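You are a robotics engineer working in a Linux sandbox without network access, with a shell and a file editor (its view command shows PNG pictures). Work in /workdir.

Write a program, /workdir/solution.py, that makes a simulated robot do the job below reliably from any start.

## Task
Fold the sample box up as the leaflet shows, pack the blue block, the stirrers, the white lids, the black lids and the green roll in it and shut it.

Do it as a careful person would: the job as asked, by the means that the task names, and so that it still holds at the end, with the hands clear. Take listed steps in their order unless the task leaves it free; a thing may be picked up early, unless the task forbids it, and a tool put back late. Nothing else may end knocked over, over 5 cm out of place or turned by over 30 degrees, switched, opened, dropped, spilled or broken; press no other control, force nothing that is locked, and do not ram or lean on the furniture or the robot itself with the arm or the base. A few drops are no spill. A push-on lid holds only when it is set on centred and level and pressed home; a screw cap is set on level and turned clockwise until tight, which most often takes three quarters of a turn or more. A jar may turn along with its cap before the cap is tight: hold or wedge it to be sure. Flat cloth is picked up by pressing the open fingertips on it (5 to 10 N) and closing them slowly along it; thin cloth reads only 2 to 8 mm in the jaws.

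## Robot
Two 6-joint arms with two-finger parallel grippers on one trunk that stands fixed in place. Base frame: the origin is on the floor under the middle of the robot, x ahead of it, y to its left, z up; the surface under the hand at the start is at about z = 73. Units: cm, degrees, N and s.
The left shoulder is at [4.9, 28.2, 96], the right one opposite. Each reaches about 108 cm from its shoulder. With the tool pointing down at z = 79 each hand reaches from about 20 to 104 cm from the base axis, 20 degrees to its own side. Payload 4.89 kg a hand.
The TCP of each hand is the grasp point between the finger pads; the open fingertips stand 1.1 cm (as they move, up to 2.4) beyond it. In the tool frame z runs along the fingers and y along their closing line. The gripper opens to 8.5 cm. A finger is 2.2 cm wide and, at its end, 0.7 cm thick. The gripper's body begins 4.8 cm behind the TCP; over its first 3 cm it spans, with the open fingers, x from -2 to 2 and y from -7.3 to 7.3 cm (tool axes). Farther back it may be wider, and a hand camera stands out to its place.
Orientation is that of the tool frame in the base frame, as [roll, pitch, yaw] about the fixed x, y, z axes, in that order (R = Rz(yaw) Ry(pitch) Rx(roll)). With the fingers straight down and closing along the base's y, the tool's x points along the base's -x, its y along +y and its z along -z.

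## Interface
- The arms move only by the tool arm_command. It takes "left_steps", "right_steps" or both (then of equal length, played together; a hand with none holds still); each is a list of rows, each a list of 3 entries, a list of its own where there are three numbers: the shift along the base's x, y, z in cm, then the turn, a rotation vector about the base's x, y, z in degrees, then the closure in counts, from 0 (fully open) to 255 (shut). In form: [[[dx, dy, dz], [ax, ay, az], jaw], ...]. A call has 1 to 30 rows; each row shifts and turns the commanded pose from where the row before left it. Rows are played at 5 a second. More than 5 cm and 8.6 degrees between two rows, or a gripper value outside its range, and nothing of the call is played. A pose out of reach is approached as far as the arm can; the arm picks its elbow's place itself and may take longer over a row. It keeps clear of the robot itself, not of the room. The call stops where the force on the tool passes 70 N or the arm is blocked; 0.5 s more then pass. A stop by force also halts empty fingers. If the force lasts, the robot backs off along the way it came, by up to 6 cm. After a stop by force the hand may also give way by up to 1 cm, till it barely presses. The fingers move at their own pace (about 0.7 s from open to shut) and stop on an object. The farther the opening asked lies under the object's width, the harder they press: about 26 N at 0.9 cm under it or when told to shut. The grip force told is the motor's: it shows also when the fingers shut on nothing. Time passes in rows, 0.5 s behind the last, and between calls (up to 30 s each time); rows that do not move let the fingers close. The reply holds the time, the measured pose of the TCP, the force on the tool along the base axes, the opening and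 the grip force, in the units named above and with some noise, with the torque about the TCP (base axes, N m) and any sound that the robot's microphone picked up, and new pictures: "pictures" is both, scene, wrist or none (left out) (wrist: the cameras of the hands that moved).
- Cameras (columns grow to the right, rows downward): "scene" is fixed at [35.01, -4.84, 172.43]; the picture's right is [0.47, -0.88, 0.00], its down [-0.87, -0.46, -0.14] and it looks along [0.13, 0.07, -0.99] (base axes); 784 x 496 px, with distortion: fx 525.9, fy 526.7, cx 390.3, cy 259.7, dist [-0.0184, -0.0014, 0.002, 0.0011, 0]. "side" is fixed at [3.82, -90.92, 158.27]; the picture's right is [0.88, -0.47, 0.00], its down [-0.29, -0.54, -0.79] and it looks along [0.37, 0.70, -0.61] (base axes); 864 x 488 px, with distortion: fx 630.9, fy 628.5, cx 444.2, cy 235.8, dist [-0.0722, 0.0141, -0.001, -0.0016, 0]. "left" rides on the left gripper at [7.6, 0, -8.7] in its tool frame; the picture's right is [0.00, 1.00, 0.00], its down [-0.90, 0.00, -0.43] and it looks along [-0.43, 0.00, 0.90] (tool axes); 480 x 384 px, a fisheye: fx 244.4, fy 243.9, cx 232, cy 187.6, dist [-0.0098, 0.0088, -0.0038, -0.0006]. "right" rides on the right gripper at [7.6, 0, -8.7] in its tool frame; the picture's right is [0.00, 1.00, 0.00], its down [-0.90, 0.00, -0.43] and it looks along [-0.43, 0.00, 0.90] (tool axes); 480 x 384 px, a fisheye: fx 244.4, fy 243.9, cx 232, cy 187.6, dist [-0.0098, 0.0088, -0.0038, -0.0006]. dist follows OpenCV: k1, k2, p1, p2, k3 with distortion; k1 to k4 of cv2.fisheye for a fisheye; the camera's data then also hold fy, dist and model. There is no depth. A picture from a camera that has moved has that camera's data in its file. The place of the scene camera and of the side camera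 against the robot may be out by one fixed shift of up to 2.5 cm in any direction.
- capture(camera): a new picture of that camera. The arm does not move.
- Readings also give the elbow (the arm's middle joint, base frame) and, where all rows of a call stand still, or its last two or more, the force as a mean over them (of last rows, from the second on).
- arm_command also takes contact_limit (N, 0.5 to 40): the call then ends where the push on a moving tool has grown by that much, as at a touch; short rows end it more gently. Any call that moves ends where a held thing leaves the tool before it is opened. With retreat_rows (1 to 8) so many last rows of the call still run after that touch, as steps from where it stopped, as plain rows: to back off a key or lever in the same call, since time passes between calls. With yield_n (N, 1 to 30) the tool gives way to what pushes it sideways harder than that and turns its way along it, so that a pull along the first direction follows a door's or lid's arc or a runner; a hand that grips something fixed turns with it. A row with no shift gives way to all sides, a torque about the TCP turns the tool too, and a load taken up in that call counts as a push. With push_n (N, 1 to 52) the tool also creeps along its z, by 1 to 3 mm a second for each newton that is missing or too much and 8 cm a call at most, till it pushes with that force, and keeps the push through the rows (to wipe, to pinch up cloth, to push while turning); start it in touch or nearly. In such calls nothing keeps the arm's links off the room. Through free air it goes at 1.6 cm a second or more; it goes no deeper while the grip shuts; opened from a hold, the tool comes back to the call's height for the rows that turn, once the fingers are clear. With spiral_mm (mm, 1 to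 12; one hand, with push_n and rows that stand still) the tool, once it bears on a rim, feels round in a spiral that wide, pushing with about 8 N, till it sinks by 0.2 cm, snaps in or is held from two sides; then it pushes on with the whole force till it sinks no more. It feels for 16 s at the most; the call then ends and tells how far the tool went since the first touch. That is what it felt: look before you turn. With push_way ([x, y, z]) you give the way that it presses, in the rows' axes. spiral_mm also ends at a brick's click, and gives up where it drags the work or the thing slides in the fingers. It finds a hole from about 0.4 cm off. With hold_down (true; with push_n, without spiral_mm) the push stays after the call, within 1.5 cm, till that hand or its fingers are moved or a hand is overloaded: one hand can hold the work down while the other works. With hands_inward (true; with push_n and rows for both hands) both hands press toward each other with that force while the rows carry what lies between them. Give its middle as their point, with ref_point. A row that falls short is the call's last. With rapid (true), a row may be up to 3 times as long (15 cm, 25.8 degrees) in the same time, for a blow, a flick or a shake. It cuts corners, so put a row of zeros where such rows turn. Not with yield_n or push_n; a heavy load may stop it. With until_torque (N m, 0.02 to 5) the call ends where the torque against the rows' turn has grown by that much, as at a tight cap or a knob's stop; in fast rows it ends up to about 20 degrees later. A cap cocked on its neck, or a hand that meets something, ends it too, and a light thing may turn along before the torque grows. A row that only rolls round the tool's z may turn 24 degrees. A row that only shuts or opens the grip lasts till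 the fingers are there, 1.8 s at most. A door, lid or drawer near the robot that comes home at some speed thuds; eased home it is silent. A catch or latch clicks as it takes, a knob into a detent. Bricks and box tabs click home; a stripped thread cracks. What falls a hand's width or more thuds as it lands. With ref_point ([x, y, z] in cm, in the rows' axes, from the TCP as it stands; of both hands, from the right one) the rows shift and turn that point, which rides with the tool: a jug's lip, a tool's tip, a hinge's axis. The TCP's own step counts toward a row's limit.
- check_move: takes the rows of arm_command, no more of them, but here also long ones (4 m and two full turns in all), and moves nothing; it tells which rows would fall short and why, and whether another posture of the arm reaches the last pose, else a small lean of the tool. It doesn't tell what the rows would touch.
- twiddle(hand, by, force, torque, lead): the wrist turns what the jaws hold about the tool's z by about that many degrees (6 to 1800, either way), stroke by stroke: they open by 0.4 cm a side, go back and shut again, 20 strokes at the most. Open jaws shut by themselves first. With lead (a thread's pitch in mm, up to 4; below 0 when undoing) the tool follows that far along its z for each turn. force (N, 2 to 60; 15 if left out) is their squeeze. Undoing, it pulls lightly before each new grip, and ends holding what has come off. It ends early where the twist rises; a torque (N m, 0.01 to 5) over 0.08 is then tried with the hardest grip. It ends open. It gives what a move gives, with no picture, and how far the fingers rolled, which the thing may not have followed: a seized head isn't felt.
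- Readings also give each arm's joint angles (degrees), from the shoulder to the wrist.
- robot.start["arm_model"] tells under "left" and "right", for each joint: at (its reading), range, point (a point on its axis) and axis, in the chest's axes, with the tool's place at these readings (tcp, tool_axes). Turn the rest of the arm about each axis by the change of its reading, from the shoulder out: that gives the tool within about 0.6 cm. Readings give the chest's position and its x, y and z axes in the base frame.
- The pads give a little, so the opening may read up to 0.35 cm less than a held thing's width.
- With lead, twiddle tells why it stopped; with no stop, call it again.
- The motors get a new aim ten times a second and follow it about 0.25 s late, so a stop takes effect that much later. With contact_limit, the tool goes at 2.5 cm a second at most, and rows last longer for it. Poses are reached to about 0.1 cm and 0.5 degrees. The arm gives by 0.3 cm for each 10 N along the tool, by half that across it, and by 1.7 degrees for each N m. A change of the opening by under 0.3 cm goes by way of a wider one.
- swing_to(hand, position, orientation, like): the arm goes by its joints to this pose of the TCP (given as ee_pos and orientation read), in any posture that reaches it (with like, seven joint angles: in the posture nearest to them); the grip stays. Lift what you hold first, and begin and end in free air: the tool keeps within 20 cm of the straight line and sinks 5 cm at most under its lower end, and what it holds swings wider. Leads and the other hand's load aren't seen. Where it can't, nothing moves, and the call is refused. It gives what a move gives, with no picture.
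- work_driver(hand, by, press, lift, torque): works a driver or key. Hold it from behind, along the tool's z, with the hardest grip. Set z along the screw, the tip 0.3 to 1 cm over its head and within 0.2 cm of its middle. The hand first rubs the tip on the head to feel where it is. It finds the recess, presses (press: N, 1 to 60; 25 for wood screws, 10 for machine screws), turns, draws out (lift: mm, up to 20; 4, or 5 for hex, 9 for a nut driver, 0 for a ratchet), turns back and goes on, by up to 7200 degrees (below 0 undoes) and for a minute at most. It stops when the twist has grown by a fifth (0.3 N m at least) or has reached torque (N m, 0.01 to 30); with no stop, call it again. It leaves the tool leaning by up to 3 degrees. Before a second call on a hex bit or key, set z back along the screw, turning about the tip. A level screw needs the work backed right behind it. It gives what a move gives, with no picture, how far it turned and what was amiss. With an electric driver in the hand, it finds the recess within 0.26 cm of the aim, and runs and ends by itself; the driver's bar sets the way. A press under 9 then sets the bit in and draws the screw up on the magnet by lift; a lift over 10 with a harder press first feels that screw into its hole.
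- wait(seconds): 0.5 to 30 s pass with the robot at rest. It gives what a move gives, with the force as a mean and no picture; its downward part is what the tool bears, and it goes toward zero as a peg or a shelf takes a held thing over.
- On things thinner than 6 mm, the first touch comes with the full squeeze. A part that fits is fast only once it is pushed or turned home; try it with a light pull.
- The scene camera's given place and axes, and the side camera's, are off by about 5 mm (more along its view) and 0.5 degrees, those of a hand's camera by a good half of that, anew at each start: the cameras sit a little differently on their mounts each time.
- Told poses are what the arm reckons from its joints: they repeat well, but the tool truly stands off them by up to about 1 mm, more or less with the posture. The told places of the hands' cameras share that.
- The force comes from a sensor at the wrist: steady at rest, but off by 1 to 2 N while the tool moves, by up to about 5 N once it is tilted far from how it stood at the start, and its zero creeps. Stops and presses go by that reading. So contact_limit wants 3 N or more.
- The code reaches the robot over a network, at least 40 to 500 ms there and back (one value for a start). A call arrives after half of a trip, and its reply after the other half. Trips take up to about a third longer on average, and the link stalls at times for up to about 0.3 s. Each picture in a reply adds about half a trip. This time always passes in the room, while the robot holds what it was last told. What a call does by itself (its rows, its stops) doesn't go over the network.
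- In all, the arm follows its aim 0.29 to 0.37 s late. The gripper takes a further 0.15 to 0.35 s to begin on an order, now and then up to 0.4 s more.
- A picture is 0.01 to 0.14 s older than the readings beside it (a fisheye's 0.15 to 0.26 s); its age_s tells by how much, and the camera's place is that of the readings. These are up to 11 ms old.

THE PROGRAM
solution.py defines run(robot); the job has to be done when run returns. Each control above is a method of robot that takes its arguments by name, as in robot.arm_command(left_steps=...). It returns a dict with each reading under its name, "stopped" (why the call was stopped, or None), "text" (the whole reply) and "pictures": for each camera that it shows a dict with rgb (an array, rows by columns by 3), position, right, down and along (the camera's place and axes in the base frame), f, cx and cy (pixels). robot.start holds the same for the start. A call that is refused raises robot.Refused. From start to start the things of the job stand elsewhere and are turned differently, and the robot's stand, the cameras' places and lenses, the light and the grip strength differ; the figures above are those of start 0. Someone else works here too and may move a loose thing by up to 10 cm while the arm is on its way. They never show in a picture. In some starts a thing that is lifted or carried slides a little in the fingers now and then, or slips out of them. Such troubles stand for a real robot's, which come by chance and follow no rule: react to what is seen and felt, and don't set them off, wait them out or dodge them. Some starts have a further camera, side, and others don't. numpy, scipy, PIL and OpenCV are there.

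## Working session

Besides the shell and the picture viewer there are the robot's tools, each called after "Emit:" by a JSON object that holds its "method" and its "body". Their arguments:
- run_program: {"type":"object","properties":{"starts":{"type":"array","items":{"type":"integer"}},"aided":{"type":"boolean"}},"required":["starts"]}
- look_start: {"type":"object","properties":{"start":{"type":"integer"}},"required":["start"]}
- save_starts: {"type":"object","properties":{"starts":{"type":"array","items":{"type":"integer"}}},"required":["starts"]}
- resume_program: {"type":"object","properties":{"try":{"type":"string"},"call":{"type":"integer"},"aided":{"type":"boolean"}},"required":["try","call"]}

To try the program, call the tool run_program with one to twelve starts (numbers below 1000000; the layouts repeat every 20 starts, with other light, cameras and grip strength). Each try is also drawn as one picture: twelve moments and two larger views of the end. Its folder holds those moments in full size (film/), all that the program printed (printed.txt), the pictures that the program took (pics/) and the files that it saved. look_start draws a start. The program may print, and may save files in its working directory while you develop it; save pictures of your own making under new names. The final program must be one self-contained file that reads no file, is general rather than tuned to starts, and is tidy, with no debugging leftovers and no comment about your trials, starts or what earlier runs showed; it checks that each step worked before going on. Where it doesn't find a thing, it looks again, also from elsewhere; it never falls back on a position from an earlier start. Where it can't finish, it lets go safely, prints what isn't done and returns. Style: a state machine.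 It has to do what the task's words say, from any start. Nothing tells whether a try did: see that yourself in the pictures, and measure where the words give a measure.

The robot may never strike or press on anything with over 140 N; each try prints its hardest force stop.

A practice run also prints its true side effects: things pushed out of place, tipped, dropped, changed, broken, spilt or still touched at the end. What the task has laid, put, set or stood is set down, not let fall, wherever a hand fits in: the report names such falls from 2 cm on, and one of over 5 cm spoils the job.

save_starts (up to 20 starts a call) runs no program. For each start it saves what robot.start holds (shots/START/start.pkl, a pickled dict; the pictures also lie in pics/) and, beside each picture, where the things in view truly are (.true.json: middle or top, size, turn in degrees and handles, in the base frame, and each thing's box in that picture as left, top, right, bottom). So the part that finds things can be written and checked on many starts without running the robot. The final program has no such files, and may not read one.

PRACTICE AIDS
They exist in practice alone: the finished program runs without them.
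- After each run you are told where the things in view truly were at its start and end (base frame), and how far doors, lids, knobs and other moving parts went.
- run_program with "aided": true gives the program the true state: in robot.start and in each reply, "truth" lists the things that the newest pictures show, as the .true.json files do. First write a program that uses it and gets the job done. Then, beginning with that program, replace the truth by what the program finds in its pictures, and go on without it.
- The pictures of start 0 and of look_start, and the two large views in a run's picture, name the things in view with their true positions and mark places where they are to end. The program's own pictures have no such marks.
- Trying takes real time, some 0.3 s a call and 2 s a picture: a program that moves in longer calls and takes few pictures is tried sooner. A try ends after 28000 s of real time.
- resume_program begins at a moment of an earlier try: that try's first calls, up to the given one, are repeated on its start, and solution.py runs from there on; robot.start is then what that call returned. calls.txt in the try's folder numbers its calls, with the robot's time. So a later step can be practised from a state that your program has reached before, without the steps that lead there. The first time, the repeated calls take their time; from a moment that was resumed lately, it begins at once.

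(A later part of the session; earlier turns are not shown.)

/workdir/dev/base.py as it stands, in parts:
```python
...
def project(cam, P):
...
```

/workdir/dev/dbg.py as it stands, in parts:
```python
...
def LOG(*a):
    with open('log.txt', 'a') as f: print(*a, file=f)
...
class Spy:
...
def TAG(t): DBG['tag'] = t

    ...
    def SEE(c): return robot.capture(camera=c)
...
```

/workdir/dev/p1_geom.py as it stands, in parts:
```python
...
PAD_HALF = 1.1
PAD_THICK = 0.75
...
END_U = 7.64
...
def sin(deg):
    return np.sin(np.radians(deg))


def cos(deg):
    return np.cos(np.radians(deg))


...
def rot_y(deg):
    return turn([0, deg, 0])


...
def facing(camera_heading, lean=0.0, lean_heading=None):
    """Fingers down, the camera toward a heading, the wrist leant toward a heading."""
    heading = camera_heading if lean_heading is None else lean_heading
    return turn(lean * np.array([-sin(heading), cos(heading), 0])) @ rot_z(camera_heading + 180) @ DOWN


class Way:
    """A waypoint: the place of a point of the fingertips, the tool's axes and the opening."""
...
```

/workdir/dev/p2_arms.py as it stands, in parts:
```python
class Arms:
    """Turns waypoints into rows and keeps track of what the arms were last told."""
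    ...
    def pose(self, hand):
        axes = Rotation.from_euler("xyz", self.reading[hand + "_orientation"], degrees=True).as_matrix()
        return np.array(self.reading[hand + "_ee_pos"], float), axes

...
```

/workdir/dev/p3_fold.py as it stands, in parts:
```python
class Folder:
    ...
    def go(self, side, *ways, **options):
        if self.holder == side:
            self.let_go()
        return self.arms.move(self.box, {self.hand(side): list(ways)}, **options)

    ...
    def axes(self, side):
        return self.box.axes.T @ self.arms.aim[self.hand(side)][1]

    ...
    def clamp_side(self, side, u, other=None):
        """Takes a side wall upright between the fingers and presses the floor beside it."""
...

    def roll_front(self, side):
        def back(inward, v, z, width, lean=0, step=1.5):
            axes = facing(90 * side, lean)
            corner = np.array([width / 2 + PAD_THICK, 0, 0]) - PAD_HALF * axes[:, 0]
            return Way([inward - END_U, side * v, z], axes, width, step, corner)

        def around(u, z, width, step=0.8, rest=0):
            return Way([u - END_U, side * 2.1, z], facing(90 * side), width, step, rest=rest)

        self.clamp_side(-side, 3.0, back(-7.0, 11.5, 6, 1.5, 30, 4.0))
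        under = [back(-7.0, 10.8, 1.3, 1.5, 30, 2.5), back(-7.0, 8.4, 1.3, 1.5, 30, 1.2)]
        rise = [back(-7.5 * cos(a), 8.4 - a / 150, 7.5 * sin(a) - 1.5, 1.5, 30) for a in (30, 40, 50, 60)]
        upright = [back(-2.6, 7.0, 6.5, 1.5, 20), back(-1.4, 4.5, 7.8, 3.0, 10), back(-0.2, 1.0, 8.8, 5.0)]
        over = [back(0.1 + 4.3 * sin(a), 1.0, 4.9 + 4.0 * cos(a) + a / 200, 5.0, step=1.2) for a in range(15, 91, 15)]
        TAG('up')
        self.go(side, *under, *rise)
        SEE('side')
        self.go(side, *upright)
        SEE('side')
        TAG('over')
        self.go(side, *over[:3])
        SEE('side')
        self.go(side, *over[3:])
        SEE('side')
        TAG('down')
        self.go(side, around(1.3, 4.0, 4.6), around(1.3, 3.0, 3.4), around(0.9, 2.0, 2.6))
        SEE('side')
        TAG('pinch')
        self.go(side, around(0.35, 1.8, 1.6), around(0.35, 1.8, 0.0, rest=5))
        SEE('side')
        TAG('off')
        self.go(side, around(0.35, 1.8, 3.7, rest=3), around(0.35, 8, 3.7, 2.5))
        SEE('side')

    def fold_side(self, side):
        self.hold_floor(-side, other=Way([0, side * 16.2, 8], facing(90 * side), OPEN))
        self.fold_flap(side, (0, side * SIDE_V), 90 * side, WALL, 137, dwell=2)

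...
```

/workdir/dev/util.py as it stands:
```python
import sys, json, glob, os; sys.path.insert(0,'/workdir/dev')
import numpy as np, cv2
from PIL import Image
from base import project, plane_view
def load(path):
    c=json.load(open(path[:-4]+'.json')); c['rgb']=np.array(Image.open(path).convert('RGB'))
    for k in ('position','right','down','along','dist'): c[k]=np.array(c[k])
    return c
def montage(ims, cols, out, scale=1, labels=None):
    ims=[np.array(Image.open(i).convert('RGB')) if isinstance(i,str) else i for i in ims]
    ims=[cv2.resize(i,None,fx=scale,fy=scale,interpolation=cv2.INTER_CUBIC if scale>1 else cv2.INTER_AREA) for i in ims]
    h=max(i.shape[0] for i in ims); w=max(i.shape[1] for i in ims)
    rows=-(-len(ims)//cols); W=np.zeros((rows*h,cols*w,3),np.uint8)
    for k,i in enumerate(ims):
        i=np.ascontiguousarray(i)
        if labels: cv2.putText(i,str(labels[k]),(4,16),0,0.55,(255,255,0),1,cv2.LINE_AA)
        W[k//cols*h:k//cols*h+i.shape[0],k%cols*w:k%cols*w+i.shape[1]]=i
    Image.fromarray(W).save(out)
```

```bash
cd /workdir; python3 - <<'E'
import pickle, numpy as np
np.set_printoptions(suppress=True, precision=2)
s=pickle.load(open('shots/4/start.pkl','rb'))
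print([k for k in s])
for h in ('left','right'):
    m=s['arm_model'][h]
    for k,v in m.items():
        if isinstance(v,list) and isinstance(v[0],dict):
            for j in v: print(h,k,j)
        else: print(h,k,v)
print(s['text'])
E
python3 - <<'E'
import json,glob,numpy as np
for i in range(20):
    T={}
    for f in glob.glob(f'/workdir/shots/{i}/pics/*.true.json'):
        d=json.load(open(f)); d=d if isinstance(d,list) else d['things']
        for t in d: T.setdefault(t['name'],[]).append(t)
    b=T['sample box'][0]; c=np.array(b['centre'][:2]); yaw=b['yaw']+90
    lid=T.get('sample box lid',[None])[0]
    if lid: 
        d=np.array(lid['centre'][:2])-c; yaw=np.degrees(np.arctan2(d[1],d[0]))
    R=np.array([[np.cos(np.radians(yaw)),-np.sin(np.radians(yaw))],[np.sin(np.radians(yaw)),np.cos(np.radians(yaw))]])
    o=f'{i:2d} box {c} yaw {yaw:6.1f} |'
    for n in ('blue block','stirrers','white lids','black lids','green roll'):
        if n in T: p=(np.array(T[n][0]['centre'][:2])-c)@R; o+=f' {n[:5]} {p[0]:5.1f},{p[1]:5.1f}'
    L={tuple(t['centre']):t['yaw'] for t in T.get('leaflet',[])}
    o+=' | '+' '.join(f'({k[0]:.0f},{k[1]:.0f};{v:.0f})' for k,v in L.items())
    print(o)
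E
```

```text
['stopped', 'text', 't', 'left_ee_pos', 'left_orientation', 'left_ft_force', 'left_wrist_torque', 'left_grip_width', 'left_grip_force', 'left_joint angles', 'left_elbow', 'right_ee_pos', 'right_orientation', 'right_ft_force', 'right_wrist_torque', 'right_grip_width', 'right_grip_force', 'right_joint angles', 'right_elbow', 'chest position', 'chest axes', 'pictures', 'arm_model']
left at [-5.42, -1.06, 0.0, 105.63, 104.58, 90.0, -5.4]
left range [[-170.0, 170.0], [-95.0, 112.0], [0.0, 0.0], [2.0, 164.0], [-66.0, 273.0], [-170.0, 170.0], [-175.0, 175.0]]
left point [[6.0, 42.0, 0.0], [7.3, 28.26, 0.0], [7.3, 28.26, 0.0], [5.29, 41.23, 42.49], [43.06, 44.81, 32.63], [44.26, 32.17, 32.63], [54.21, 33.12, 22.63]]
left axis [[0.0, 0.0, -1.0], [-0.0945, 0.9955, 0.0], [0.0, 0.0, 0.0], [-0.0945, 0.9955, 0.0], [0.0945, -0.9955, 0.0], [0.9955, 0.0945, 0.0001], [-0.0001, 0.0, 1.0]]
left slides [False, False, False, False, False, False, False]
left tcp [54.21, 33.12, 8.43]
left tool_axes [[-1.0, -0.0003, -0.0001], [-0.0003, 1.0, 0.0], [0.0001, 0.0, -1.0]]
right at [4.9, 15.82, 0.0, 94.69, 110.51, 89.99, 4.89]
right range [[-170.0, 170.0], [-95.0, 112.0], [0.0, 0.0], [2.0, 164.0], [-66.0, 273.0], [-170.0, 170.0], [-175.0, 175.0]]
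right point [[6.0, -42.0, 0.0], [4.82, -28.25, 0.0], [4.82, -28.25, 0.0], [17.48, -40.31, 40.89], [54.06, -37.18, 27.16], [52.98, -24.52, 27.16], [62.95, -23.67, 17.16]]
right axis [[0.0, 0.0, 1.0], [-0.0854, 0.9963, 0.0], [0.0, 0.0, 0.0], [-0.0854, 0.9963, 0.0], [0.0854, -0.9963, 0.0], [-0.9963, -0.0854, -0.0002], [0.0002, 0.0001, -1.0]]
right slides [False, False, False, False, False, False, False]
right tcp [62.95, -23.67, 2.96]
right tool_axes [[-1.0, -0.0001, -0.0002], [-0.0001, 1.0, 0.0001], [0.0002, 0.0001, -1.0]]
t: 0.0
left_ee_pos: [54.21, 33.13, 104.43]
left_orientation: [180.0, 0.0, -180.0]
left_ft_force: [0.0, 0.0, 0.0]
left_wrist_torque: [0.0, 0.0, 0.0]
left_grip_width: 8.53
left_grip_force: 0.1
left_joint angles: [-5.4, -1.1, 0.0, 105.6, 104.6, 90.0, -5.4]
left_elbow: [5.3, 41.19, 138.5]
right_ee_pos: [62.96, -23.66, 98.97]
right_orientation: [180.0, 0.0, -180.0]
right_ft_force: [0.0, 0.0, 0.0]
right_wrist_torque: [0.0, 0.0, 0.0]
right_grip_width: 8.53
right_grip_force: 0.1
right_joint angles: [4.9, 15.8, 0.0, 94.7, 110.5, 90.0, 4.9]
right_elbow: [17.5, -40.3, 136.89]
chest position: [-0.02, -0.01, 96.0]
chest axes: [[1.0, 0.0, 0.0], [0.0, 1.0, 0.0], [0.0, 0.0, 1.0]]
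 0 box [42.4 -6. ] yaw  -12.1 | blue   20.1, 22.3 stirr  -0.8,-22.3 white  -9.6, 22.7 black  12.2,-21.2 green   5.5, 23.9 | 
 1 box [39.4  0.8] yaw    3.2 | blue   19.9, 23.9 stirr -16.0,-20.4 white  -2.0, 23.9 black  11.0,-23.4 green   5.7, 19.9 | (69,-46;-90)
 2 box [53.   3.1] yaw   -5.0 | blue   16.8, 19.1 stirr  -7.7,-18.7 white  -9.6, 19.1 black   1.7,-26.6 green   7.4, 16.8 | 
 3 box [46.6 -6.4] yaw  -15.0 | blue   15.6, 19.4 stirr   8.3,-28.5 white -18.2, 14.6 black  17.8,-24.7 green  -8.9, 18.9 | 
 4 box [42.5  1.1] yaw    0.9 | blue   19.9, 20.6 stirr -15.0,-21.5 white -15.4, 21.1 black   4.8,-27.4 green  -0.2, 20.0 | (69,-52;-90) (84,-2;-90)
 5 box [55.7  3.4] yaw   13.0 | blue   20.8, 19.5 stirr -13.3,-22.6 white -12.9, 21.1 black  12.1,-22.9 green   8.7, 20.7 | 
 6 box [54.2 -3.8] yaw    6.0 | blue   20.4, 20.9 stirr -11.8,-20.3 white -10.2, 27.1 black   2.8,-22.5 green   6.3, 20.7 | 
 7 box [66.3 -0.8] yaw  179.0 | blue   -1.8,-21.7 stirr  14.5, 21.3 white  22.8,-21.0 black   2.5, 23.0 green  14.5,-20.3 | 
 8 box [42.2  1. ] yaw    0.3 | blue   12.1, 19.8 stirr  11.5,-26.7 white  -8.7, 19.3 black  -5.0,-23.3 green   2.6, 20.7 | 
 9 box [51.5 -2.7] yaw    1.0 | blue   24.0, 22.4 stirr -13.6,-21.2 white -11.7, 24.2 black   7.2,-20.8 green  12.5, 19.9 | 
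10 box [39.3  6. ] yaw    0.9 | blue   25.2, 19.1 stirr  -9.3,-24.3 white -11.5, 20.6 black   3.9,-23.7 green  -1.5, 20.8 | 
11 box [45.7  3.5] yaw   -0.6 | blue   22.3, 23.8 stirr  -7.1,-25.9 white   6.7, 20.9 black   7.2,-23.5 green -10.7, 23.4 | (79,-46;-90)
12 box [45.1  2.3] yaw   -9.8 | blue   16.6, 23.3 stirr   5.3,-20.8 white  -3.0, 21.0 black  22.0,-28.7 green   6.7, 21.0 | 
13 box [54.   5.8] yaw  -34.3 | blue    7.1, 29.2 stirr   4.8,-19.3 white -18.1, 11.8 black  11.6,-33.0 green  -0.1, 22.5 | 
14 box [44.7  2.4] yaw    2.0 | blue   11.0, 19.5 stirr  -1.3,-27.0 white  -2.3, 20.4 black   5.6,-20.6 green -15.3, 18.8 | (74,-52;-90)
15 box [47.2  4.2] yaw   27.0 | blue   13.6, 18.1 stirr -19.1,-18.1 white   3.6, 20.2 black   2.5,-31.6 green  -4.3, 21.7 | (79,-46;-90)
16 box [46.9 10.2] yaw   28.0 | blue   37.2,  4.5 stirr -16.0,-19.1 white   0.1, 21.3 black   1.1,-28.7 green  19.9, 15.5 | 
17 box [40.2 11.1] yaw    0.0 | blue   17.8, 18.8 stirr -11.2,-22.7 white  -9.5, 20.4 black  -2.8,-22.4 green   0.6, 19.4 | (83,10;-89)
18 box [46.4 -3.5] yaw    3.0 | blue   10.6, 16.4 stirr  11.7,-21.0 white -18.8, 16.0 black -11.0,-28.6 green  -1.2, 18.0 | 
19 box [47.3 -1.7] yaw   22.9 | blue   27.3, 14.2 stirr -21.9,-17.4 white  -4.3, 23.7 black  -0.1,-23.0 green   4.0, 21.4 | (79,-52;-90)
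```

View /workdir/runs/014_start4/film.png

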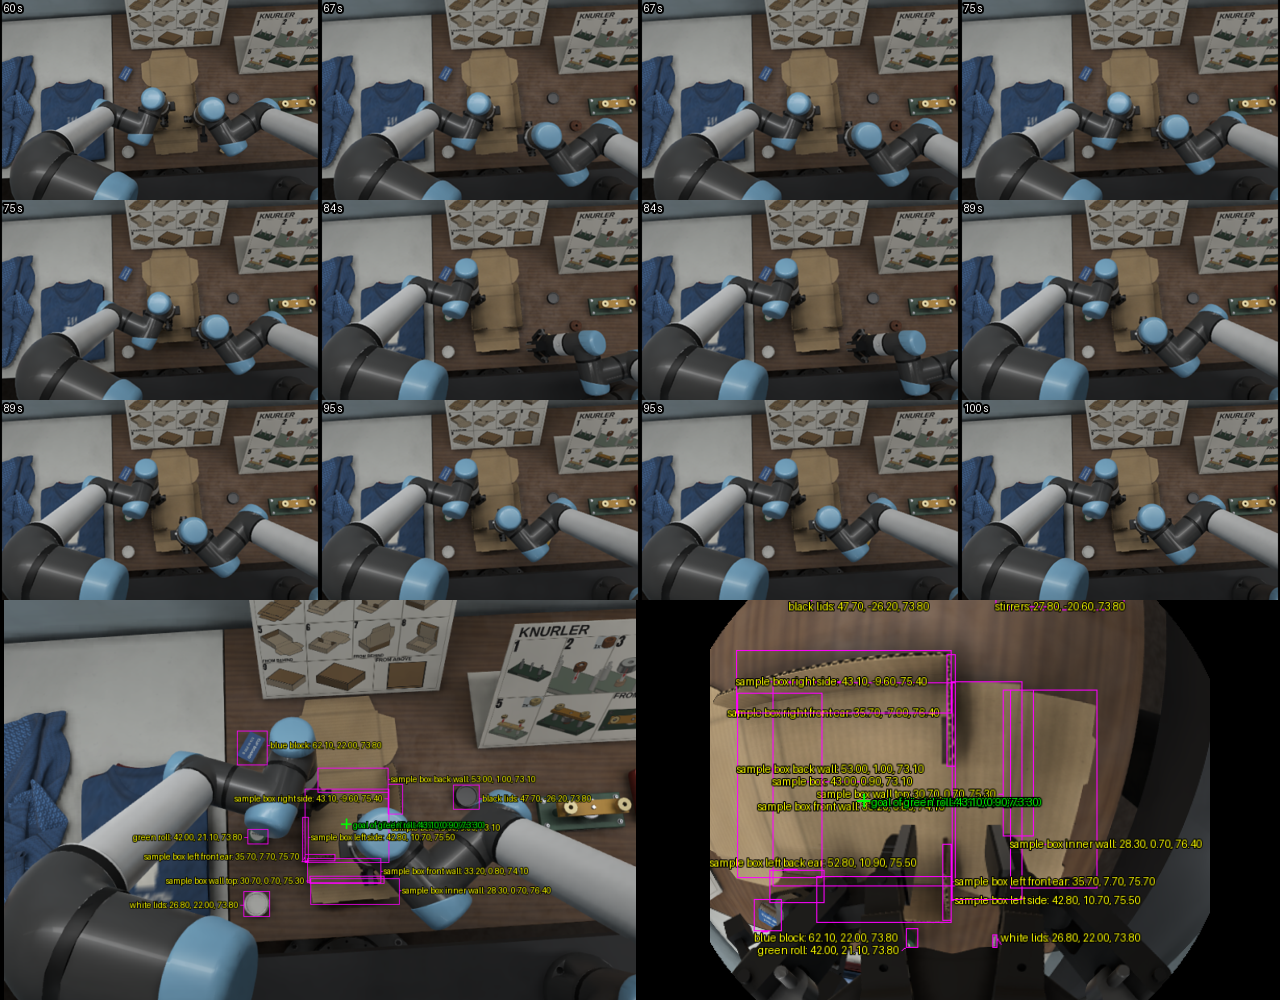

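```bash
cd /workdir; cat > dev/e6.py <<'E'
def run(robot):
    A=Arms(robot); p0,R0=A.pose('right')
    def probe(R,y,z):
        tcp=np.array([40,y,z+8.0])-R[:,2]*2.3
        w=Rotation.from_matrix(R@R0.T).as_rotvec(degrees=True)
        rows=[[(tcp-p0).tolist(),w.tolist(),0],[[-4,0,-8],[0,0,0],0]]+[[[-1,0,0],[0,0,0],0]]*24
        t=robot.check_move(right_steps=rows)['text']
        m=re.search(r'rows? (\d+)',t)
        return (36-(int(m.group(1))-2) if m else 0), t
    first=True
    for name,R in (('-90',facing(-90)),('180+',facing(181)),('0',facing(0)),('-90 out30',facing(-90,30)),('-90 out20',facing(-90,20)),('-90 near15',facing(-90,15,180)),('-90 far15',facing(-90,15,0)),('-90 in20',facing(-90,20,90)),('-90 out30 far20',rot_y(20)@facing(-90,30)),('-90 near30',facing(-90,30,180)),('-90 near45',facing(-90,45,180))):
        for z in (73.5,80):
            o=[]
            for y in (-28,-20,-12,-4,4,12):
                x,t=probe(R,y,z); o.append(x)
                if first: LOG(t); first=False
            LOG(name,z,o,t[:110] if z==80 else '')
E
./B e6
```

```text
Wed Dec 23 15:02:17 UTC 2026
```

Emit:
{"method": "run_program", "body": {"starts": [4], "aided": true}}

```text
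start 4: the program ran to its end; ended at 11 s after 132 calls; force stops 0; side effects: none; picture: runs/015_start4/film.png
truly, at the start (base frame, cm): sample box middle [42.5, 1.1, 73.1], turned -89.0 degrees; blue block middle [62.1, 22.0, 73.8], turned 149.0 degrees; sample box inside top [42.7, 1.1, 73.3], turned -89.0 degrees; stirrers middle [27.8, -20.6, 73.8], turned 146.0 degrees; white lids middle [26.8, 22.0, 73.8], turned -41.0 degrees; black lids middle [47.7, -26.2, 73.8], turned 142.0 degrees; green roll middle [42.0, 21.1, 73.8], turned -106.0 degrees; sample box right lid wing middle [62.5, -9.6, 73.1], turned to 0.0 degrees (shut 90.0, open 0.0); sample box right back ear middle [52.6, -10.7, 73.1], turned to 0.0 degrees (shut 90.0, open 0.0); leaflet middle [68.6, -51.5, 86.3], turned -90.0 degrees; folded blue t-shirt middle [43.1, 45.8, 75.9], turned -89.0 degrees; leaflet middle [83.7, -2.2, 86.3], turned -90.0 degrees; folded red t-shirt middle [43.8, 46.1, 73.9], turned -91.0 degrees; sample box right side middle [42.7, -10.9, 73.1], turned to 0.0 degrees (shut 90.0, open 0.0); brass thumb nut middle [42.7, -45.7, 79.9], turned -90.0 degrees; sample box lid middle [62.0, 1.4, 73.1], turned to 0.0 degrees (shut 90.0, open 0.0)
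truly, at the end (base frame, cm): sample box middle [42.5, 1.1, 73.1], turned -89.0 degrees; blue block middle [62.1, 22.0, 73.8], turned 149.0 degrees; sample box inside top [42.7, 1.1, 73.3], turned -89.0 degrees; stirrers middle [27.8, -20.6, 73.8], turned 146.0 degrees; white lids middle [26.8, 22.0, 73.8], turned -41.0 degrees; black lids middle [47.7, -26.2, 73.8], turned 142.0 degrees; green roll middle [42.0, 21.1, 73.8], turned -106.0 degrees; sample box right lid wing middle [62.5, -9.6, 73.1], turned to 0.0 degrees (shut 90.0, open 0.0); sample box right back ear middle [52.6, -10.7, 73.1], turned to 0.0 degrees (shut 90.0, open 0.0); leaflet middle [68.6, -51.5, 86.3], turned -90.0 degrees; folded blue t-shirt middle [43.1, 45.8, 75.9], turned -89.0 degrees; leaflet middle [83.7, -2.2, 86.3], turned -90.0 degrees; folded red t-shirt middle [43.8, 46.1, 73.9], turned -91.0 degrees; sample box right side middle [42.7, -10.9, 73.1], turned to 0.0 degrees (shut 90.0, open 0.0); brass thumb nut middle [42.7, -45.7, 79.9], turned -90.0 degrees; sample box lid middle [62.0, 1.4, 73.1], turned to 0.0 degrees (shut 90.0, open 0.0)
truly, parts that move: sample box right lid wing turns from 90 (shut) to 0 (open) degrees: 0 at the start, 0 to 0 on the way, 0 at the end; sample box right back ear turns from 90 (shut) to 0 (open) degrees: 0 at the start, 0 to 0 on the way, 0 at the end; sample box right side turns from 90 (shut) to 0 (open) degrees: 0 at the start, 0 to 0 on the way, 0 at the end; sample box lid turns from 90 (shut) to 0 (open) degrees: 0 at the start, 0 to 0 on the way, 0 at the end
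```

```bash
cd /workdir; ./L
```

```text
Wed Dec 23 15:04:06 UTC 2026
/workdir/runs/015_start4
right hand would fall short: row 9, 10, 11, 12, 13, 14, 15, 16, 17, 18, 19, 20, 21, 22, 23, 24, 25, 26 (row 9: the arm would meet the robot's body; short by 0.9 cm and 0.0 degrees; no clear posture reaches the last pose from here)
-90 73.5 [29, 23, 23, 23, 23, 23] 
-90 80 [26, 17, 0, 0, 0, 0] every row is in reach
180+ 73.5 [29, 22, 17, 17, 17, 17] 
180+ 80 [26, 17, 0, 0, 0, 0] every row is in reach
0 73.5 [37, 22, 17, 17, 17, 17] 
0 80 [37, 17, 0, 0, 0, 0] every row is in reach
-90 out30 73.5 [33, 32, 28, 23, 23, 23] 
-90 out30 80 [30, 30, 26, 18, 0, 0] every row is in reach
-90 out20 73.5 [32, 30, 24, 23, 23, 23] 
-90 out20 80 [30, 28, 21, 0, 0, 0] every row is in reach
-90 near15 73.5 [36, 30, 25, 25, 25, 25] 
-90 near15 80 [34, 26, 21, 21, 21, 21] right hand would fall short: row 17, 18, 19, 20, 21, 22, 23, 24, 25, 26 (row 17: the arm would meet the robot'
-90 far15 73.5 [22, 20, 20, 20, 20, 20] 
-90 far15 80 [17, 0, 0, 0, 0, 0] every row is in reach
-90 in20 73.5 [23, 23, 23, 23, 23, 23] 
-90 in20 80 [12, 0, 0, 0, 0, 15] right hand would fall short: row 23, 24, 25, 26 (row 23: the arm would meet the other arm; short by 1.1 cm and
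-90 out30 far20 73.5 [24, 23, 21, 21, 21, 21] 
-90 out30 far20 80 [23, 20, 18, 0, 0, 0] every row is in reach
-90 near30 73.5 [37, 34, 27, 27, 27, 27] 
-90 near30 80 [36, 35, 22, 22, 22, 22] right hand would fall short: row 16, 17, 18, 19, 20, 21, 22, 23, 24, 25, 26 (row 16: the arm would meet the ro
-90 near45 73.5 [37, 36, 28, 28, 28, 28] 
-90 near45 80 [37, 36, 26, 26, 26, 26] right hand would fall short: row 12, 13, 14, 15, 16, 17, 18, 19, 20, 21, 22, 23, 24, 25, 26 (row 12: the arm w
```

```bash
cd /workdir; python3 - <<'E'
s=open('dev/p3_fold.py').read()
s=s.replace('''            axes = facing(90 * side, lean)
            corner = np.array([width / 2 + PAD_THICK, 0, 0]) - PAD_HALF * axes[:, 0]
''','''            axes = rot_y(max(0, lean - 15) * 1.3) @ facing(90 * side, lean)
            corner = (width / 2 + PAD_THICK) * axes[:, 1] * np.sign(axes[0, 1]) - PAD_HALF * axes[:, 0]
''')
s=s.replace("back(-7.0, 11.5, 6, 1.5, 30, 4.0)","back(-7.5, 11.5, 6, 1.5, 30, 4.0)").replace("under = [back(-7.0, 10.8, 1.3, 1.5, 30, 2.5), back(-7.0, 8.4, 1.3, 1.5, 30, 1.2)]","under = [back(-7.5, 10.8, 1.3, 1.5, 30, 2.5), back(-7.5, 8.4, 1.3, 1.5, 30, 1.2)]")
s=s.replace("rise = [back(-7.5 * cos(a), 8.4","rise = [back(-7.5 * cos(a) - 0.5, 8.4").replace("back(-2.6, 7.0, 6.5, 1.5, 20), back(-1.4, 4.5, 7.8, 3.0, 10)","back(-2.8, 7.6, 6.2, 1.5, 18), back(-1.4, 5.0, 7.8, 3.0, 8)")
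open('dev/p3_fold.py','w').write(s)
E
./B e4
```

```text
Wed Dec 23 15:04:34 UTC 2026
```

Emit:
{"method": "resume_program", "body": {"try": "008_start4", "call": 22, "aided": true}}

```text
start 4: the program ran to its end; ended at 110 s after 23 calls; force stops 3, the hardest at 80 N; side effects: sample box is still touched; sample box front is still touched; sample box inner is still touched; sample box left side is still touched; picture: runs/016_start4/film.png
truly, at the start (base frame, cm): sample box middle [42.5, 1.1, 73.1], turned -89.0 degrees; blue block middle [62.1, 22.0, 73.8], turned 149.0 degrees; sample box inside top [42.7, 1.1, 73.3], turned -89.0 degrees; stirrers middle [27.8, -20.6, 73.8], turned 146.0 degrees; white lids middle [26.8, 22.0, 73.8], turned -41.0 degrees; black lids middle [47.7, -26.2, 73.8], turned 142.0 degrees; green roll middle [42.0, 21.1, 73.8], turned -106.0 degrees; sample box right lid wing middle [62.5, -9.6, 73.1], turned to 0.0 degrees (shut 90.0, open 0.0); sample box right back ear middle [52.6, -10.7, 73.1], turned to 0.0 degrees (shut 90.0, open 0.0); leaflet middle [68.6, -51.5, 86.3], turned -90.0 degrees; folded blue t-shirt middle [43.1, 45.8, 75.9], turned -89.0 degrees; leaflet middle [83.7, -2.2, 86.3], turned -90.0 degrees; folded red t-shirt middle [43.8, 46.1, 73.9], turned -91.0 degrees; sample box right side middle [42.7, -10.9, 73.1], turned to 0.0 degrees (shut 90.0, open 0.0); brass thumb nut middle [42.7, -45.7, 79.9], turned -90.0 degrees; sample box lid middle [62.0, 1.4, 73.1], turned to 0.0 degrees (shut 90.0, open 0.0)
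truly, at the end (base frame, cm): sample box middle [43.2, 5.6, 76.2], turned -101.0 degrees; blue block middle [62.1, 22.0, 73.8], turned 149.0 degrees; sample box inside top [43.4, 5.6, 76.3], turned -101.0 degrees; stirrers middle [27.8, -20.6, 73.8], turned 146.0 degrees; white lids middle [26.8, 22.0, 73.8], turned -41.0 degrees; black lids middle [47.7, -26.2, 73.8], turned 142.0 degrees; green roll middle [42.0, 21.1, 73.8], turned -106.0 degrees; sample box right front ear middle [35.3, 0.9, 81.4], turned to 98.0 degrees (shut 90.0, open 0.0); sample box left side middle [45.1, 15.2, 75.6], turned to 94.9 degrees (shut 90.0, open 0.0); sample box right side middle [41.5, -3.3, 81.5], turned to 74.6 degrees (shut 90.0, open 0.0); sample box left back ear middle [54.9, 13.3, 75.5], turned to -1.3 degrees (shut 90.0, open 0.0); sample box wall top middle [35.9, 8.6, 80.9], turned to 54.1 degrees (shut 90.0, open 0.0); sample box inner wall middle [38.1, 8.6, 82.4], turned to 6.3 degrees (shut 90.0, open 0.0); sample box front wall middle [35.7, 7.9, 78.5], turned to 84.9 degrees (shut 90.0, open 0.0); sample box left front ear middle [37.6, 13.8, 76.3], turned to 94.2 degrees (shut 90.0, open 0.0); sample box back wall middle [53.1, 3.7, 76.2], turned to 2.5 degrees (shut 90.0, open 0.0)
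truly, parts that move: sample box right lid wing turns from 90 (shut) to 0 (open) degrees: 0 at the start, 0 to 0 on the way, 0 at the end; sample box right back ear turns from 90 (shut) to 0 (open) degrees: 0 at the start, 0 to 0 on the way, 0 at the end; sample box right side turns from 90 (shut) to 0 (open) degrees: 0 at the start, 0 to 78.2 on the way, 74.6 at the end; sample box lid turns from 90 (shut) to 0 (open) degrees: 0 at the start, 0 to 0 on the way, 0 at the end; sample box right front ear turns from 90 (shut) to 0 (open) degrees: 88.4 at the start, 88.1 to 119.8 on the way, 98 at the end; sample box left side turns from 90 (shut) to 0 (open) degrees: 70.8 at the start, 70.8 to 95.2 on the way, 94.9 at the end; sample box left front ear turns from 90 (shut) to 0 (open) degrees: 93.4 at the start, 93.3 to 94.2 on the way, 94.2 at the end; sample box back wall turns from 90 (shut) to 0 (open) degrees: 0.1 at the start, 0 to 2.5 on the way, 2.5 at the end
```

```bash
cd /workdir; ./L
```

```text
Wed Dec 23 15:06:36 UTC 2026
/workdir/runs/016_start4
[1]  t=67.3 | L -1.14,1.48,0.62 F0,0,0 w8.53 | R -13.04,-11.61,7.88 F-1,0,-0 w1.43 
[2] press t=68.8 | L -1.08,1.49,0.36 F-9,5,47 w8.61 
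[3] edge t=71.6 | l 50N | R -13.21,-10.61,0.01 F-1,-23,7 w1.43 
[4] lift t=74.8 | l 50N | R -10.36,-10.48,3.68 F-4,-20,-3 w1.48 
[5]  SEE side box[42.8, 1.4, 73.1] yaw0.0 tilt0 RS=68 LS=71 RFE=88 LFE=93 FW=57
[6]  t=77.4 | l 50N | R -10.11,-14.72,6.04 F-1,0,-0 w1.43 
[7]  t=84.4 | L 2.76,9.55,0.81 F0,1,1 w0.68 | R -16.64,-12.43,5.81 F-1,-0,-1 w1.43 
[8] clamp t=86.7 | L 2.85,9.42,0.48 F-5,-1,28 w0.31 
[9] up t=89.1 | l 30N | R -13.60,-9.02,4.83 F-3,-5,-1 w1.40 
[10]  SEE side box[42.8, 1.0, 73.3] yaw0.0 tilt1 RS=68 LS=90 RFE=88 LFE=93 FW=58 WT=2
[11]  t=91.8 | l 6N | R -11.42,-4.12,9.57 F-7,-8,2 w5.15 stops so far: 1, the hardest at 75 N stopped in row 9 (right hand): the force on the tool passed its limit at 75 N (the readings are from after the stop); th
[12]  SEE side box[41.9, 2.7, 75.8] yaw-8.0 tilt15 RS=68 LS=95 RFE=96 LFE=94 FW=91 WT=19 IW=6 BW=2
[13] over t=94.6 | l -3N | R -8.22,-3.27,8.68 F-32,-53,27 w5.33 stops so far: 1, the hardest at 75 N
[14]  SEE side box[42.5, 4.0, 76.8] yaw-9.0 tilt23 RS=76 LS=95 RFE=120 LFE=94 FW=91 WT=63 IW=12 BW=2
[15]  t=95.7 | R -8.33,-3.57,8.89 F-8,-11,1 w6.81 stops so far: 2, the hardest at 80 N stopped in row 2 (right hand): the force on the tool passed its limit at 80 N (the readings are from after the stop); th
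[16]  SEE side box[42.9, 4.0, 76.3] yaw-8.0 tilt19 RS=74 LS=95 RFE=103 LFE=94 FW=91 WT=45 IW=3 BW=2
[17] down t=97.9 | R -7.05,-3.34,5.73 F-5,-6,1 w5.07 stops so far: 3, the hardest at 80 N stopped in row 8 (right hand): the force on the tool passed its limit at 77 N (the readings are from after the stop); th
[18]  SEE side box[43.3, 5.1, 75.4] yaw-10.0 tilt14 RS=78 LS=95 RFE=107 LFE=94 FW=87 WT=64 IW=11 BW=2
[19] pinch t=99.1 | R -7.11,-3.27,5.34 F-4,-3,1 w5.04 stops so far: 3, the hardest at 80 N stopped in row 3 (left hand): the held thing left the tool; the commanded pose is now the measured one
[20]  t=106.3 | R -7.52,-2.83,2.59 F-15,-34,14 w5.07 stops so far: 3, the hardest at 80 N
[21]  SEE side box[43.3, 6.7, 73.8] yaw-13.0 tilt4 RS=78 LS=95 RFE=109 LFE=94 FW=87 WT=65 IW=12 BW=2
[22] off t=109.5 | R -7.39,-2.22,8.19 F-7,-7,0 w4.55 stops so far: 3, the hardest at 80 N
[23]  SEE side box[43.2, 5.6, 76.2] yaw-11.0 tilt17 RS=75 LS=95 RFE=98 LFE=94 FW=85 WT=54 IW=6 BW=2
```

```bash
cd /workdir; ls runs/016_start4/pics; python3 - <<'E'
import sys; sys.path.insert(0,'dev')
from util import *
fs=sorted(glob.glob('runs/016_start4/pics/*side.png'))
ims=[]
for f in fs[:6]:
    c=load(f); p=project(c,[36,0,78]).astype(int); ims.append(c['rgb'][max(0,p[1]-110):p[1]+70,p[0]-110:p[0]+110])
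montage(ims,3,'pics/m.png',2.2,[f[-12:] for f in fs])
E
```

```text
040_side.json
040_side.png
046_side.json
046_side.png
049_side.json
049_side.png
051_side.json
051_side.png
053_side.json
053_side.png
056_side.json
056_side.png
060_side.json
060_side.png
062_side.json
062_side.png
```

View /workdir/pics/m.png

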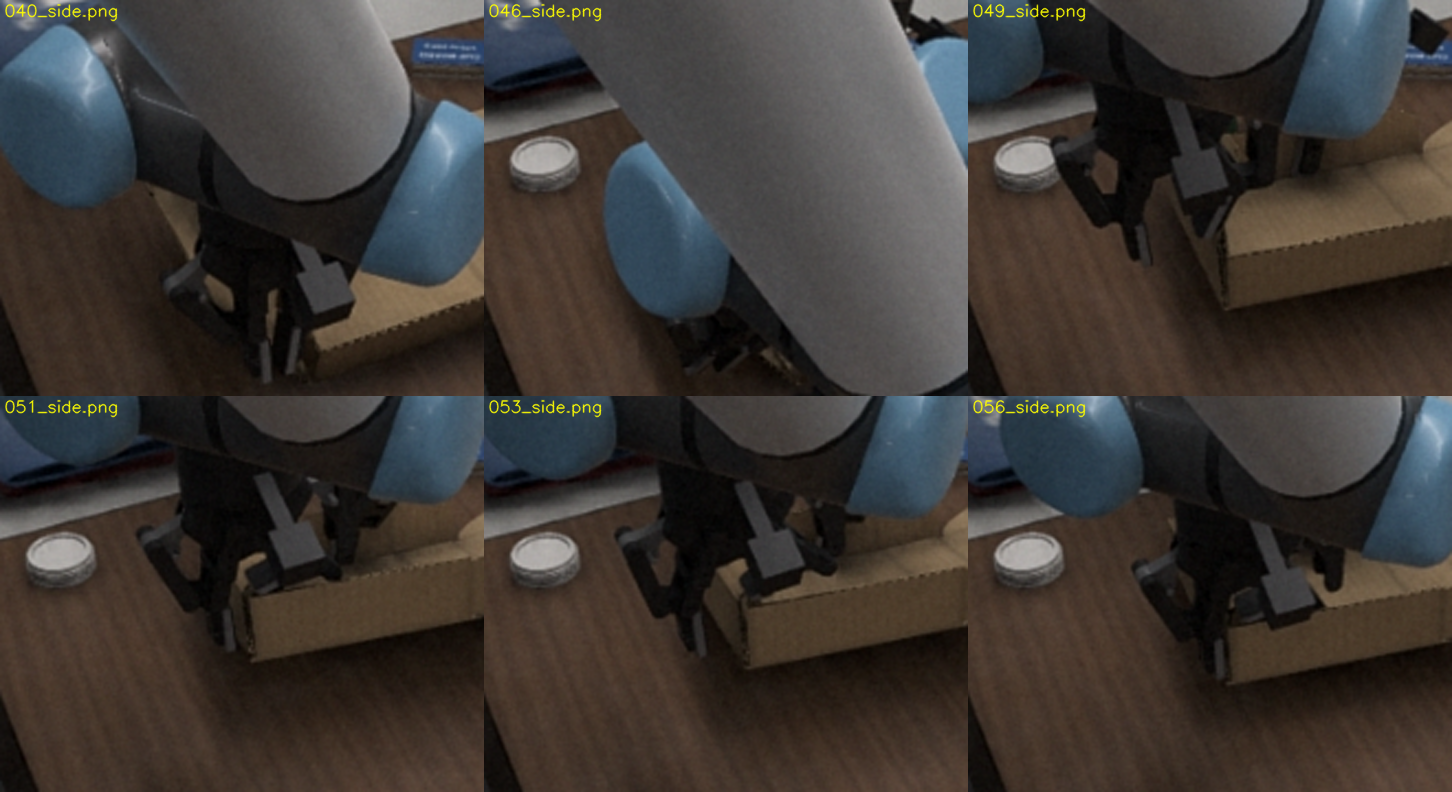

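```bash
cd /workdir; python3 - <<'E'
s=open('dev/p3_fold.py').read()
a=s.index('    def roll_front'); b=s.index('    def fold_side')
new='''    def roll_front(self, side):
        v = -1.5 * side

        def back(inward, z, width, heading=90, step=1.5):
            reach = PAD_HALF * abs(cos(heading)) + (width / 2 + PAD_THICK) * sin(heading)
            return Way([inward - END_U - reach, v, z], facing(heading * side), width, step)

        def around(u, z, width, step=0.8, rest=0):
            return Way([u - END_U, v, z], facing(90 * side), width, step, rest=rest)

        self.clamp_side(-side, 3.0, back(-10.6, 8, 0, 170, 4.0))
        rise = [back(-10.2 * cos(a) - 0.1, 10.2 * sin(a) - 2.2 + a / 100, 0, min(170, 230 - 1.8 * a)) for a in range(22, 78, 11)]
        over = [back(0.1 + 4.3 * sin(a), 4.9 + 4.0 * cos(a) + a / 200, 5.0, step=1.2) for a in range(0, 91, 15)]
        TAG('up')
        self.go(side, back(-10.4, 1.4, 0, 170, 2.5), *rise, back(-1.5, 8.8, 5.0))
        SEE('side')
        TAG('over')
        self.go(side, *over[:3])
        SEE('side')
        self.go(side, *over[3:5])
        SEE('side')
        self.go(side, *over[5:])
        SEE('side')
        TAG('down')
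        self.go(side, around(1.3, 4.0, 4.6), around(1.3, 3.0, 3.4), around(0.9, 2.0, 2.6))
        SEE('side')
        TAG('pinch')
        self.go(side, around(0.35, 1.8, 1.6), around(0.35, 1.8, 0.0, rest=5))
        SEE('side')
        TAG('off')
        self.go(side, around(0.35, 1.8, 3.7, rest=3), around(0.35, 8, 3.7, 2.5))
        SEE('side')

'''
s=s[:a]+new+s[b:]
open('dev/p3_fold.py','w').write(s)
E
./B e4
```

```text
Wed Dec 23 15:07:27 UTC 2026
```

Emit:
{"method": "resume_program", "body": {"try": "008_start4", "call": 22, "aided": true}}

```text
start 4: the program ran to its end; ended at 106 s after 22 calls; force stops 0; side effects: sample box inner is still touched; sample box left side is still touched; picture: runs/017_start4/film.png
truly, at the start (base frame, cm): sample box middle [42.5, 1.1, 73.1], turned -89.0 degrees; blue block middle [62.1, 22.0, 73.8], turned 149.0 degrees; sample box inside top [42.7, 1.1, 73.3], turned -89.0 degrees; stirrers middle [27.8, -20.6, 73.8], turned 146.0 degrees; white lids middle [26.8, 22.0, 73.8], turned -41.0 degrees; black lids middle [47.7, -26.2, 73.8], turned 142.0 degrees; green roll middle [42.0, 21.1, 73.8], turned -106.0 degrees; sample box right lid wing middle [62.5, -9.6, 73.1], turned to 0.0 degrees (shut 90.0, open 0.0); sample box right back ear middle [52.6, -10.7, 73.1], turned to 0.0 degrees (shut 90.0, open 0.0); leaflet middle [68.6, -51.5, 86.3], turned -90.0 degrees; folded blue t-shirt middle [43.1, 45.8, 75.9], turned -89.0 degrees; leaflet middle [83.7, -2.2, 86.3], turned -90.0 degrees; folded red t-shirt middle [43.8, 46.1, 73.9], turned -91.0 degrees; sample box right side middle [42.7, -10.9, 73.1], turned to 0.0 degrees (shut 90.0, open 0.0); brass thumb nut middle [42.7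, -45.7, 79.9], turned -90.0 degrees; sample box lid middle [62.0, 1.4, 73.1], turned to 0.0 degrees (shut 90.0, open 0.0)
truly, at the end (base frame, cm): sample box middle [43.0, 1.0, 73.1], turned -89.0 degrees; blue block middle [62.1, 22.0, 73.8], turned 149.0 degrees; sample box inside top [43.2, 1.0, 73.3], turned -89.0 degrees; stirrers middle [27.8, -20.6, 73.8], turned 146.0 degrees; white lids middle [26.8, 22.0, 73.8], turned -41.0 degrees; black lids middle [47.7, -26.2, 73.8], turned 142.0 degrees; green roll middle [42.0, 21.1, 73.8], turned -106.0 degrees; sample box left side middle [42.9, 10.7, 75.5], turned to 90.0 degrees (shut 90.0, open 0.0); sample box inner wall middle [33.0, 0.9, 79.7], turned to 1.4 degrees (shut 90.0, open 0.0); sample box left back ear middle [52.9, 10.9, 75.5], turned to -1.2 degrees (shut 90.0, open 0.0); sample box wall top middle [32.4, 0.9, 77.1], turned to 51.2 degrees (shut 90.0, open 0.0); sample box front wall middle [33.8, 0.9, 75.0], turned to 49.7 degrees (shut 90.0, open 0.0); sample box left front ear middle [35.8, 7.7, 75.5], turned to 93.4 degrees (shut 90.0, open 0.0); sample box right front ear middle [35.7, -6.6, 76.3], turned to 88.4 degrees (shut 90.0, open 0.0); sample box back wall middle [53.0, 1.2, 73.1], turned to 0.2 degrees (shut 90.0, open 0.0); sample box right side middle [43.2, -9.3, 75.4], turned to 72.5 degrees (shut 90.0, open 0.0)
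truly, parts that move: sample box right lid wing turns from 90 (shut) to 0 (open) degrees: 0 at the start, 0 to 0 on the way, 0 at the end; sample box right back ear turns from 90 (shut) to 0 (open) degrees: 0 at the start, 0 to 0 on the way, 0 at the end; sample box right side turns from 90 (shut) to 0 (open) degrees: 0 at the start, 0 to 87.5 on the way, 72.5 at the end; sample box lid turns from 90 (shut) to 0 (open) degrees: 0 at the start, 0 to 0 on the way, 0 at the end; sample box right front ear turns from 90 (shut) to 0 (open) degrees: 88.4 at the start, 88.1 to 116 on the way, 88.4 at the end; sample box left side turns from 90 (shut) to 0 (open) degrees: 70.8 at the start, 70.8 to 90 on the way, 90 at the end; sample box left front ear turns from 90 (shut) to 0 (open) degrees: 93.4 at the start, 93.3 to 104.3 on the way, 93.4 at the end; sample box back wall turns from 90 (shut) to 0 (open) degrees: 0.1 at the start, 0 to 0.2 on the way, 0.2 at the end
```

```bash
cd /workdir; ./L
```

```text
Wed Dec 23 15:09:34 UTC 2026
/workdir/runs/017_start4
[1]  t=67.3 | L -1.14,1.48,0.62 F0,0,0 w8.53 | R -13.04,-11.61,7.88 F-1,0,-0 w1.43 
[2] press t=68.8 | L -1.08,1.49,0.36 F-9,5,47 w8.61 
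[3] edge t=71.6 | l 50N | R -13.21,-10.61,0.01 F-1,-23,7 w1.43 
[4] lift t=74.8 | l 50N | R -10.36,-10.48,3.68 F-4,-20,-3 w1.48 
[5]  SEE side box[42.8, 1.4, 73.1] yaw0.0 tilt0 RS=68 LS=71 RFE=88 LFE=93 FW=57
[6]  t=76.5 | l 50N | R -10.18,-14.72,5.98 F-0,1,-0 w1.43 
[7]  t=81.9 | L 2.81,9.52,0.78 F1,1,2 w0.29 | R -19.41,1.48,7.93 F-1,0,0 w0.00 
[8] clamp t=83.5 | L 2.81,9.52,0.75 F-5,4,28 w0.29 
[9] up t=88.9 | l 29N | R -12.42,1.49,8.72 F-1,1,-1 w4.99 
[10]  SEE side box[43.0, 1.1, 73.1] yaw1.0 tilt0 LS=90 RFE=88 LFE=93 FW=78 WT=6 IW=5
[11] over t=90.7 | l 28N | R -8.66,1.49,8.53 F-4,-0,0 w5.04 
[12]  SEE side box[43.0, 1.1, 73.1] yaw1.0 tilt0 LS=90 RFE=96 LFE=102 FW=91 WT=14 IW=12
[13]  t=92.0 | l 29N | R -7.01,1.52,7.41 F-1,-1,4 w5.12 
[14]  SEE side box[43.0, 1.1, 73.1] yaw1.0 tilt0 RS=69 LS=90 RFE=104 LFE=104 FW=91 WT=34 IW=14
[15]  t=93.3 | l 29N | R -6.31,1.54,5.74 F1,1,7 w5.25 
[16]  SEE side box[43.0, 1.1, 73.1] yaw1.0 tilt0 RS=74 LS=90 RFE=116 LFE=96 FW=91 WT=58 IW=13
[17] down t=95.4 | l 30N | R -6.58,1.60,2.80 F-2,-1,17 w3.33 
[18]  SEE side box[43.0, 1.1, 73.1] yaw1.0 tilt0 RS=84 LS=90 RFE=114 LFE=93 FW=88 WT=78 IW=8
[19] pinch t=102.5 | l 29N | R -7.10,1.63,2.47 F-1,-0,15 w3.33 
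[20]  SEE side box[43.0, 1.0, 73.1] yaw1.0 tilt0 RS=88 LS=90 RFE=108 LFE=93 FW=82 WT=90 IW=6
[21] off t=105.7 | l 29N | R -7.27,1.47,8.20 F-1,0,-1 w5.15 
[22]  SEE side box[43.0, 1.0, 73.1] yaw1.0 tilt0 RS=72 LS=90 RFE=88 LFE=93 FW=50 WT=51
```

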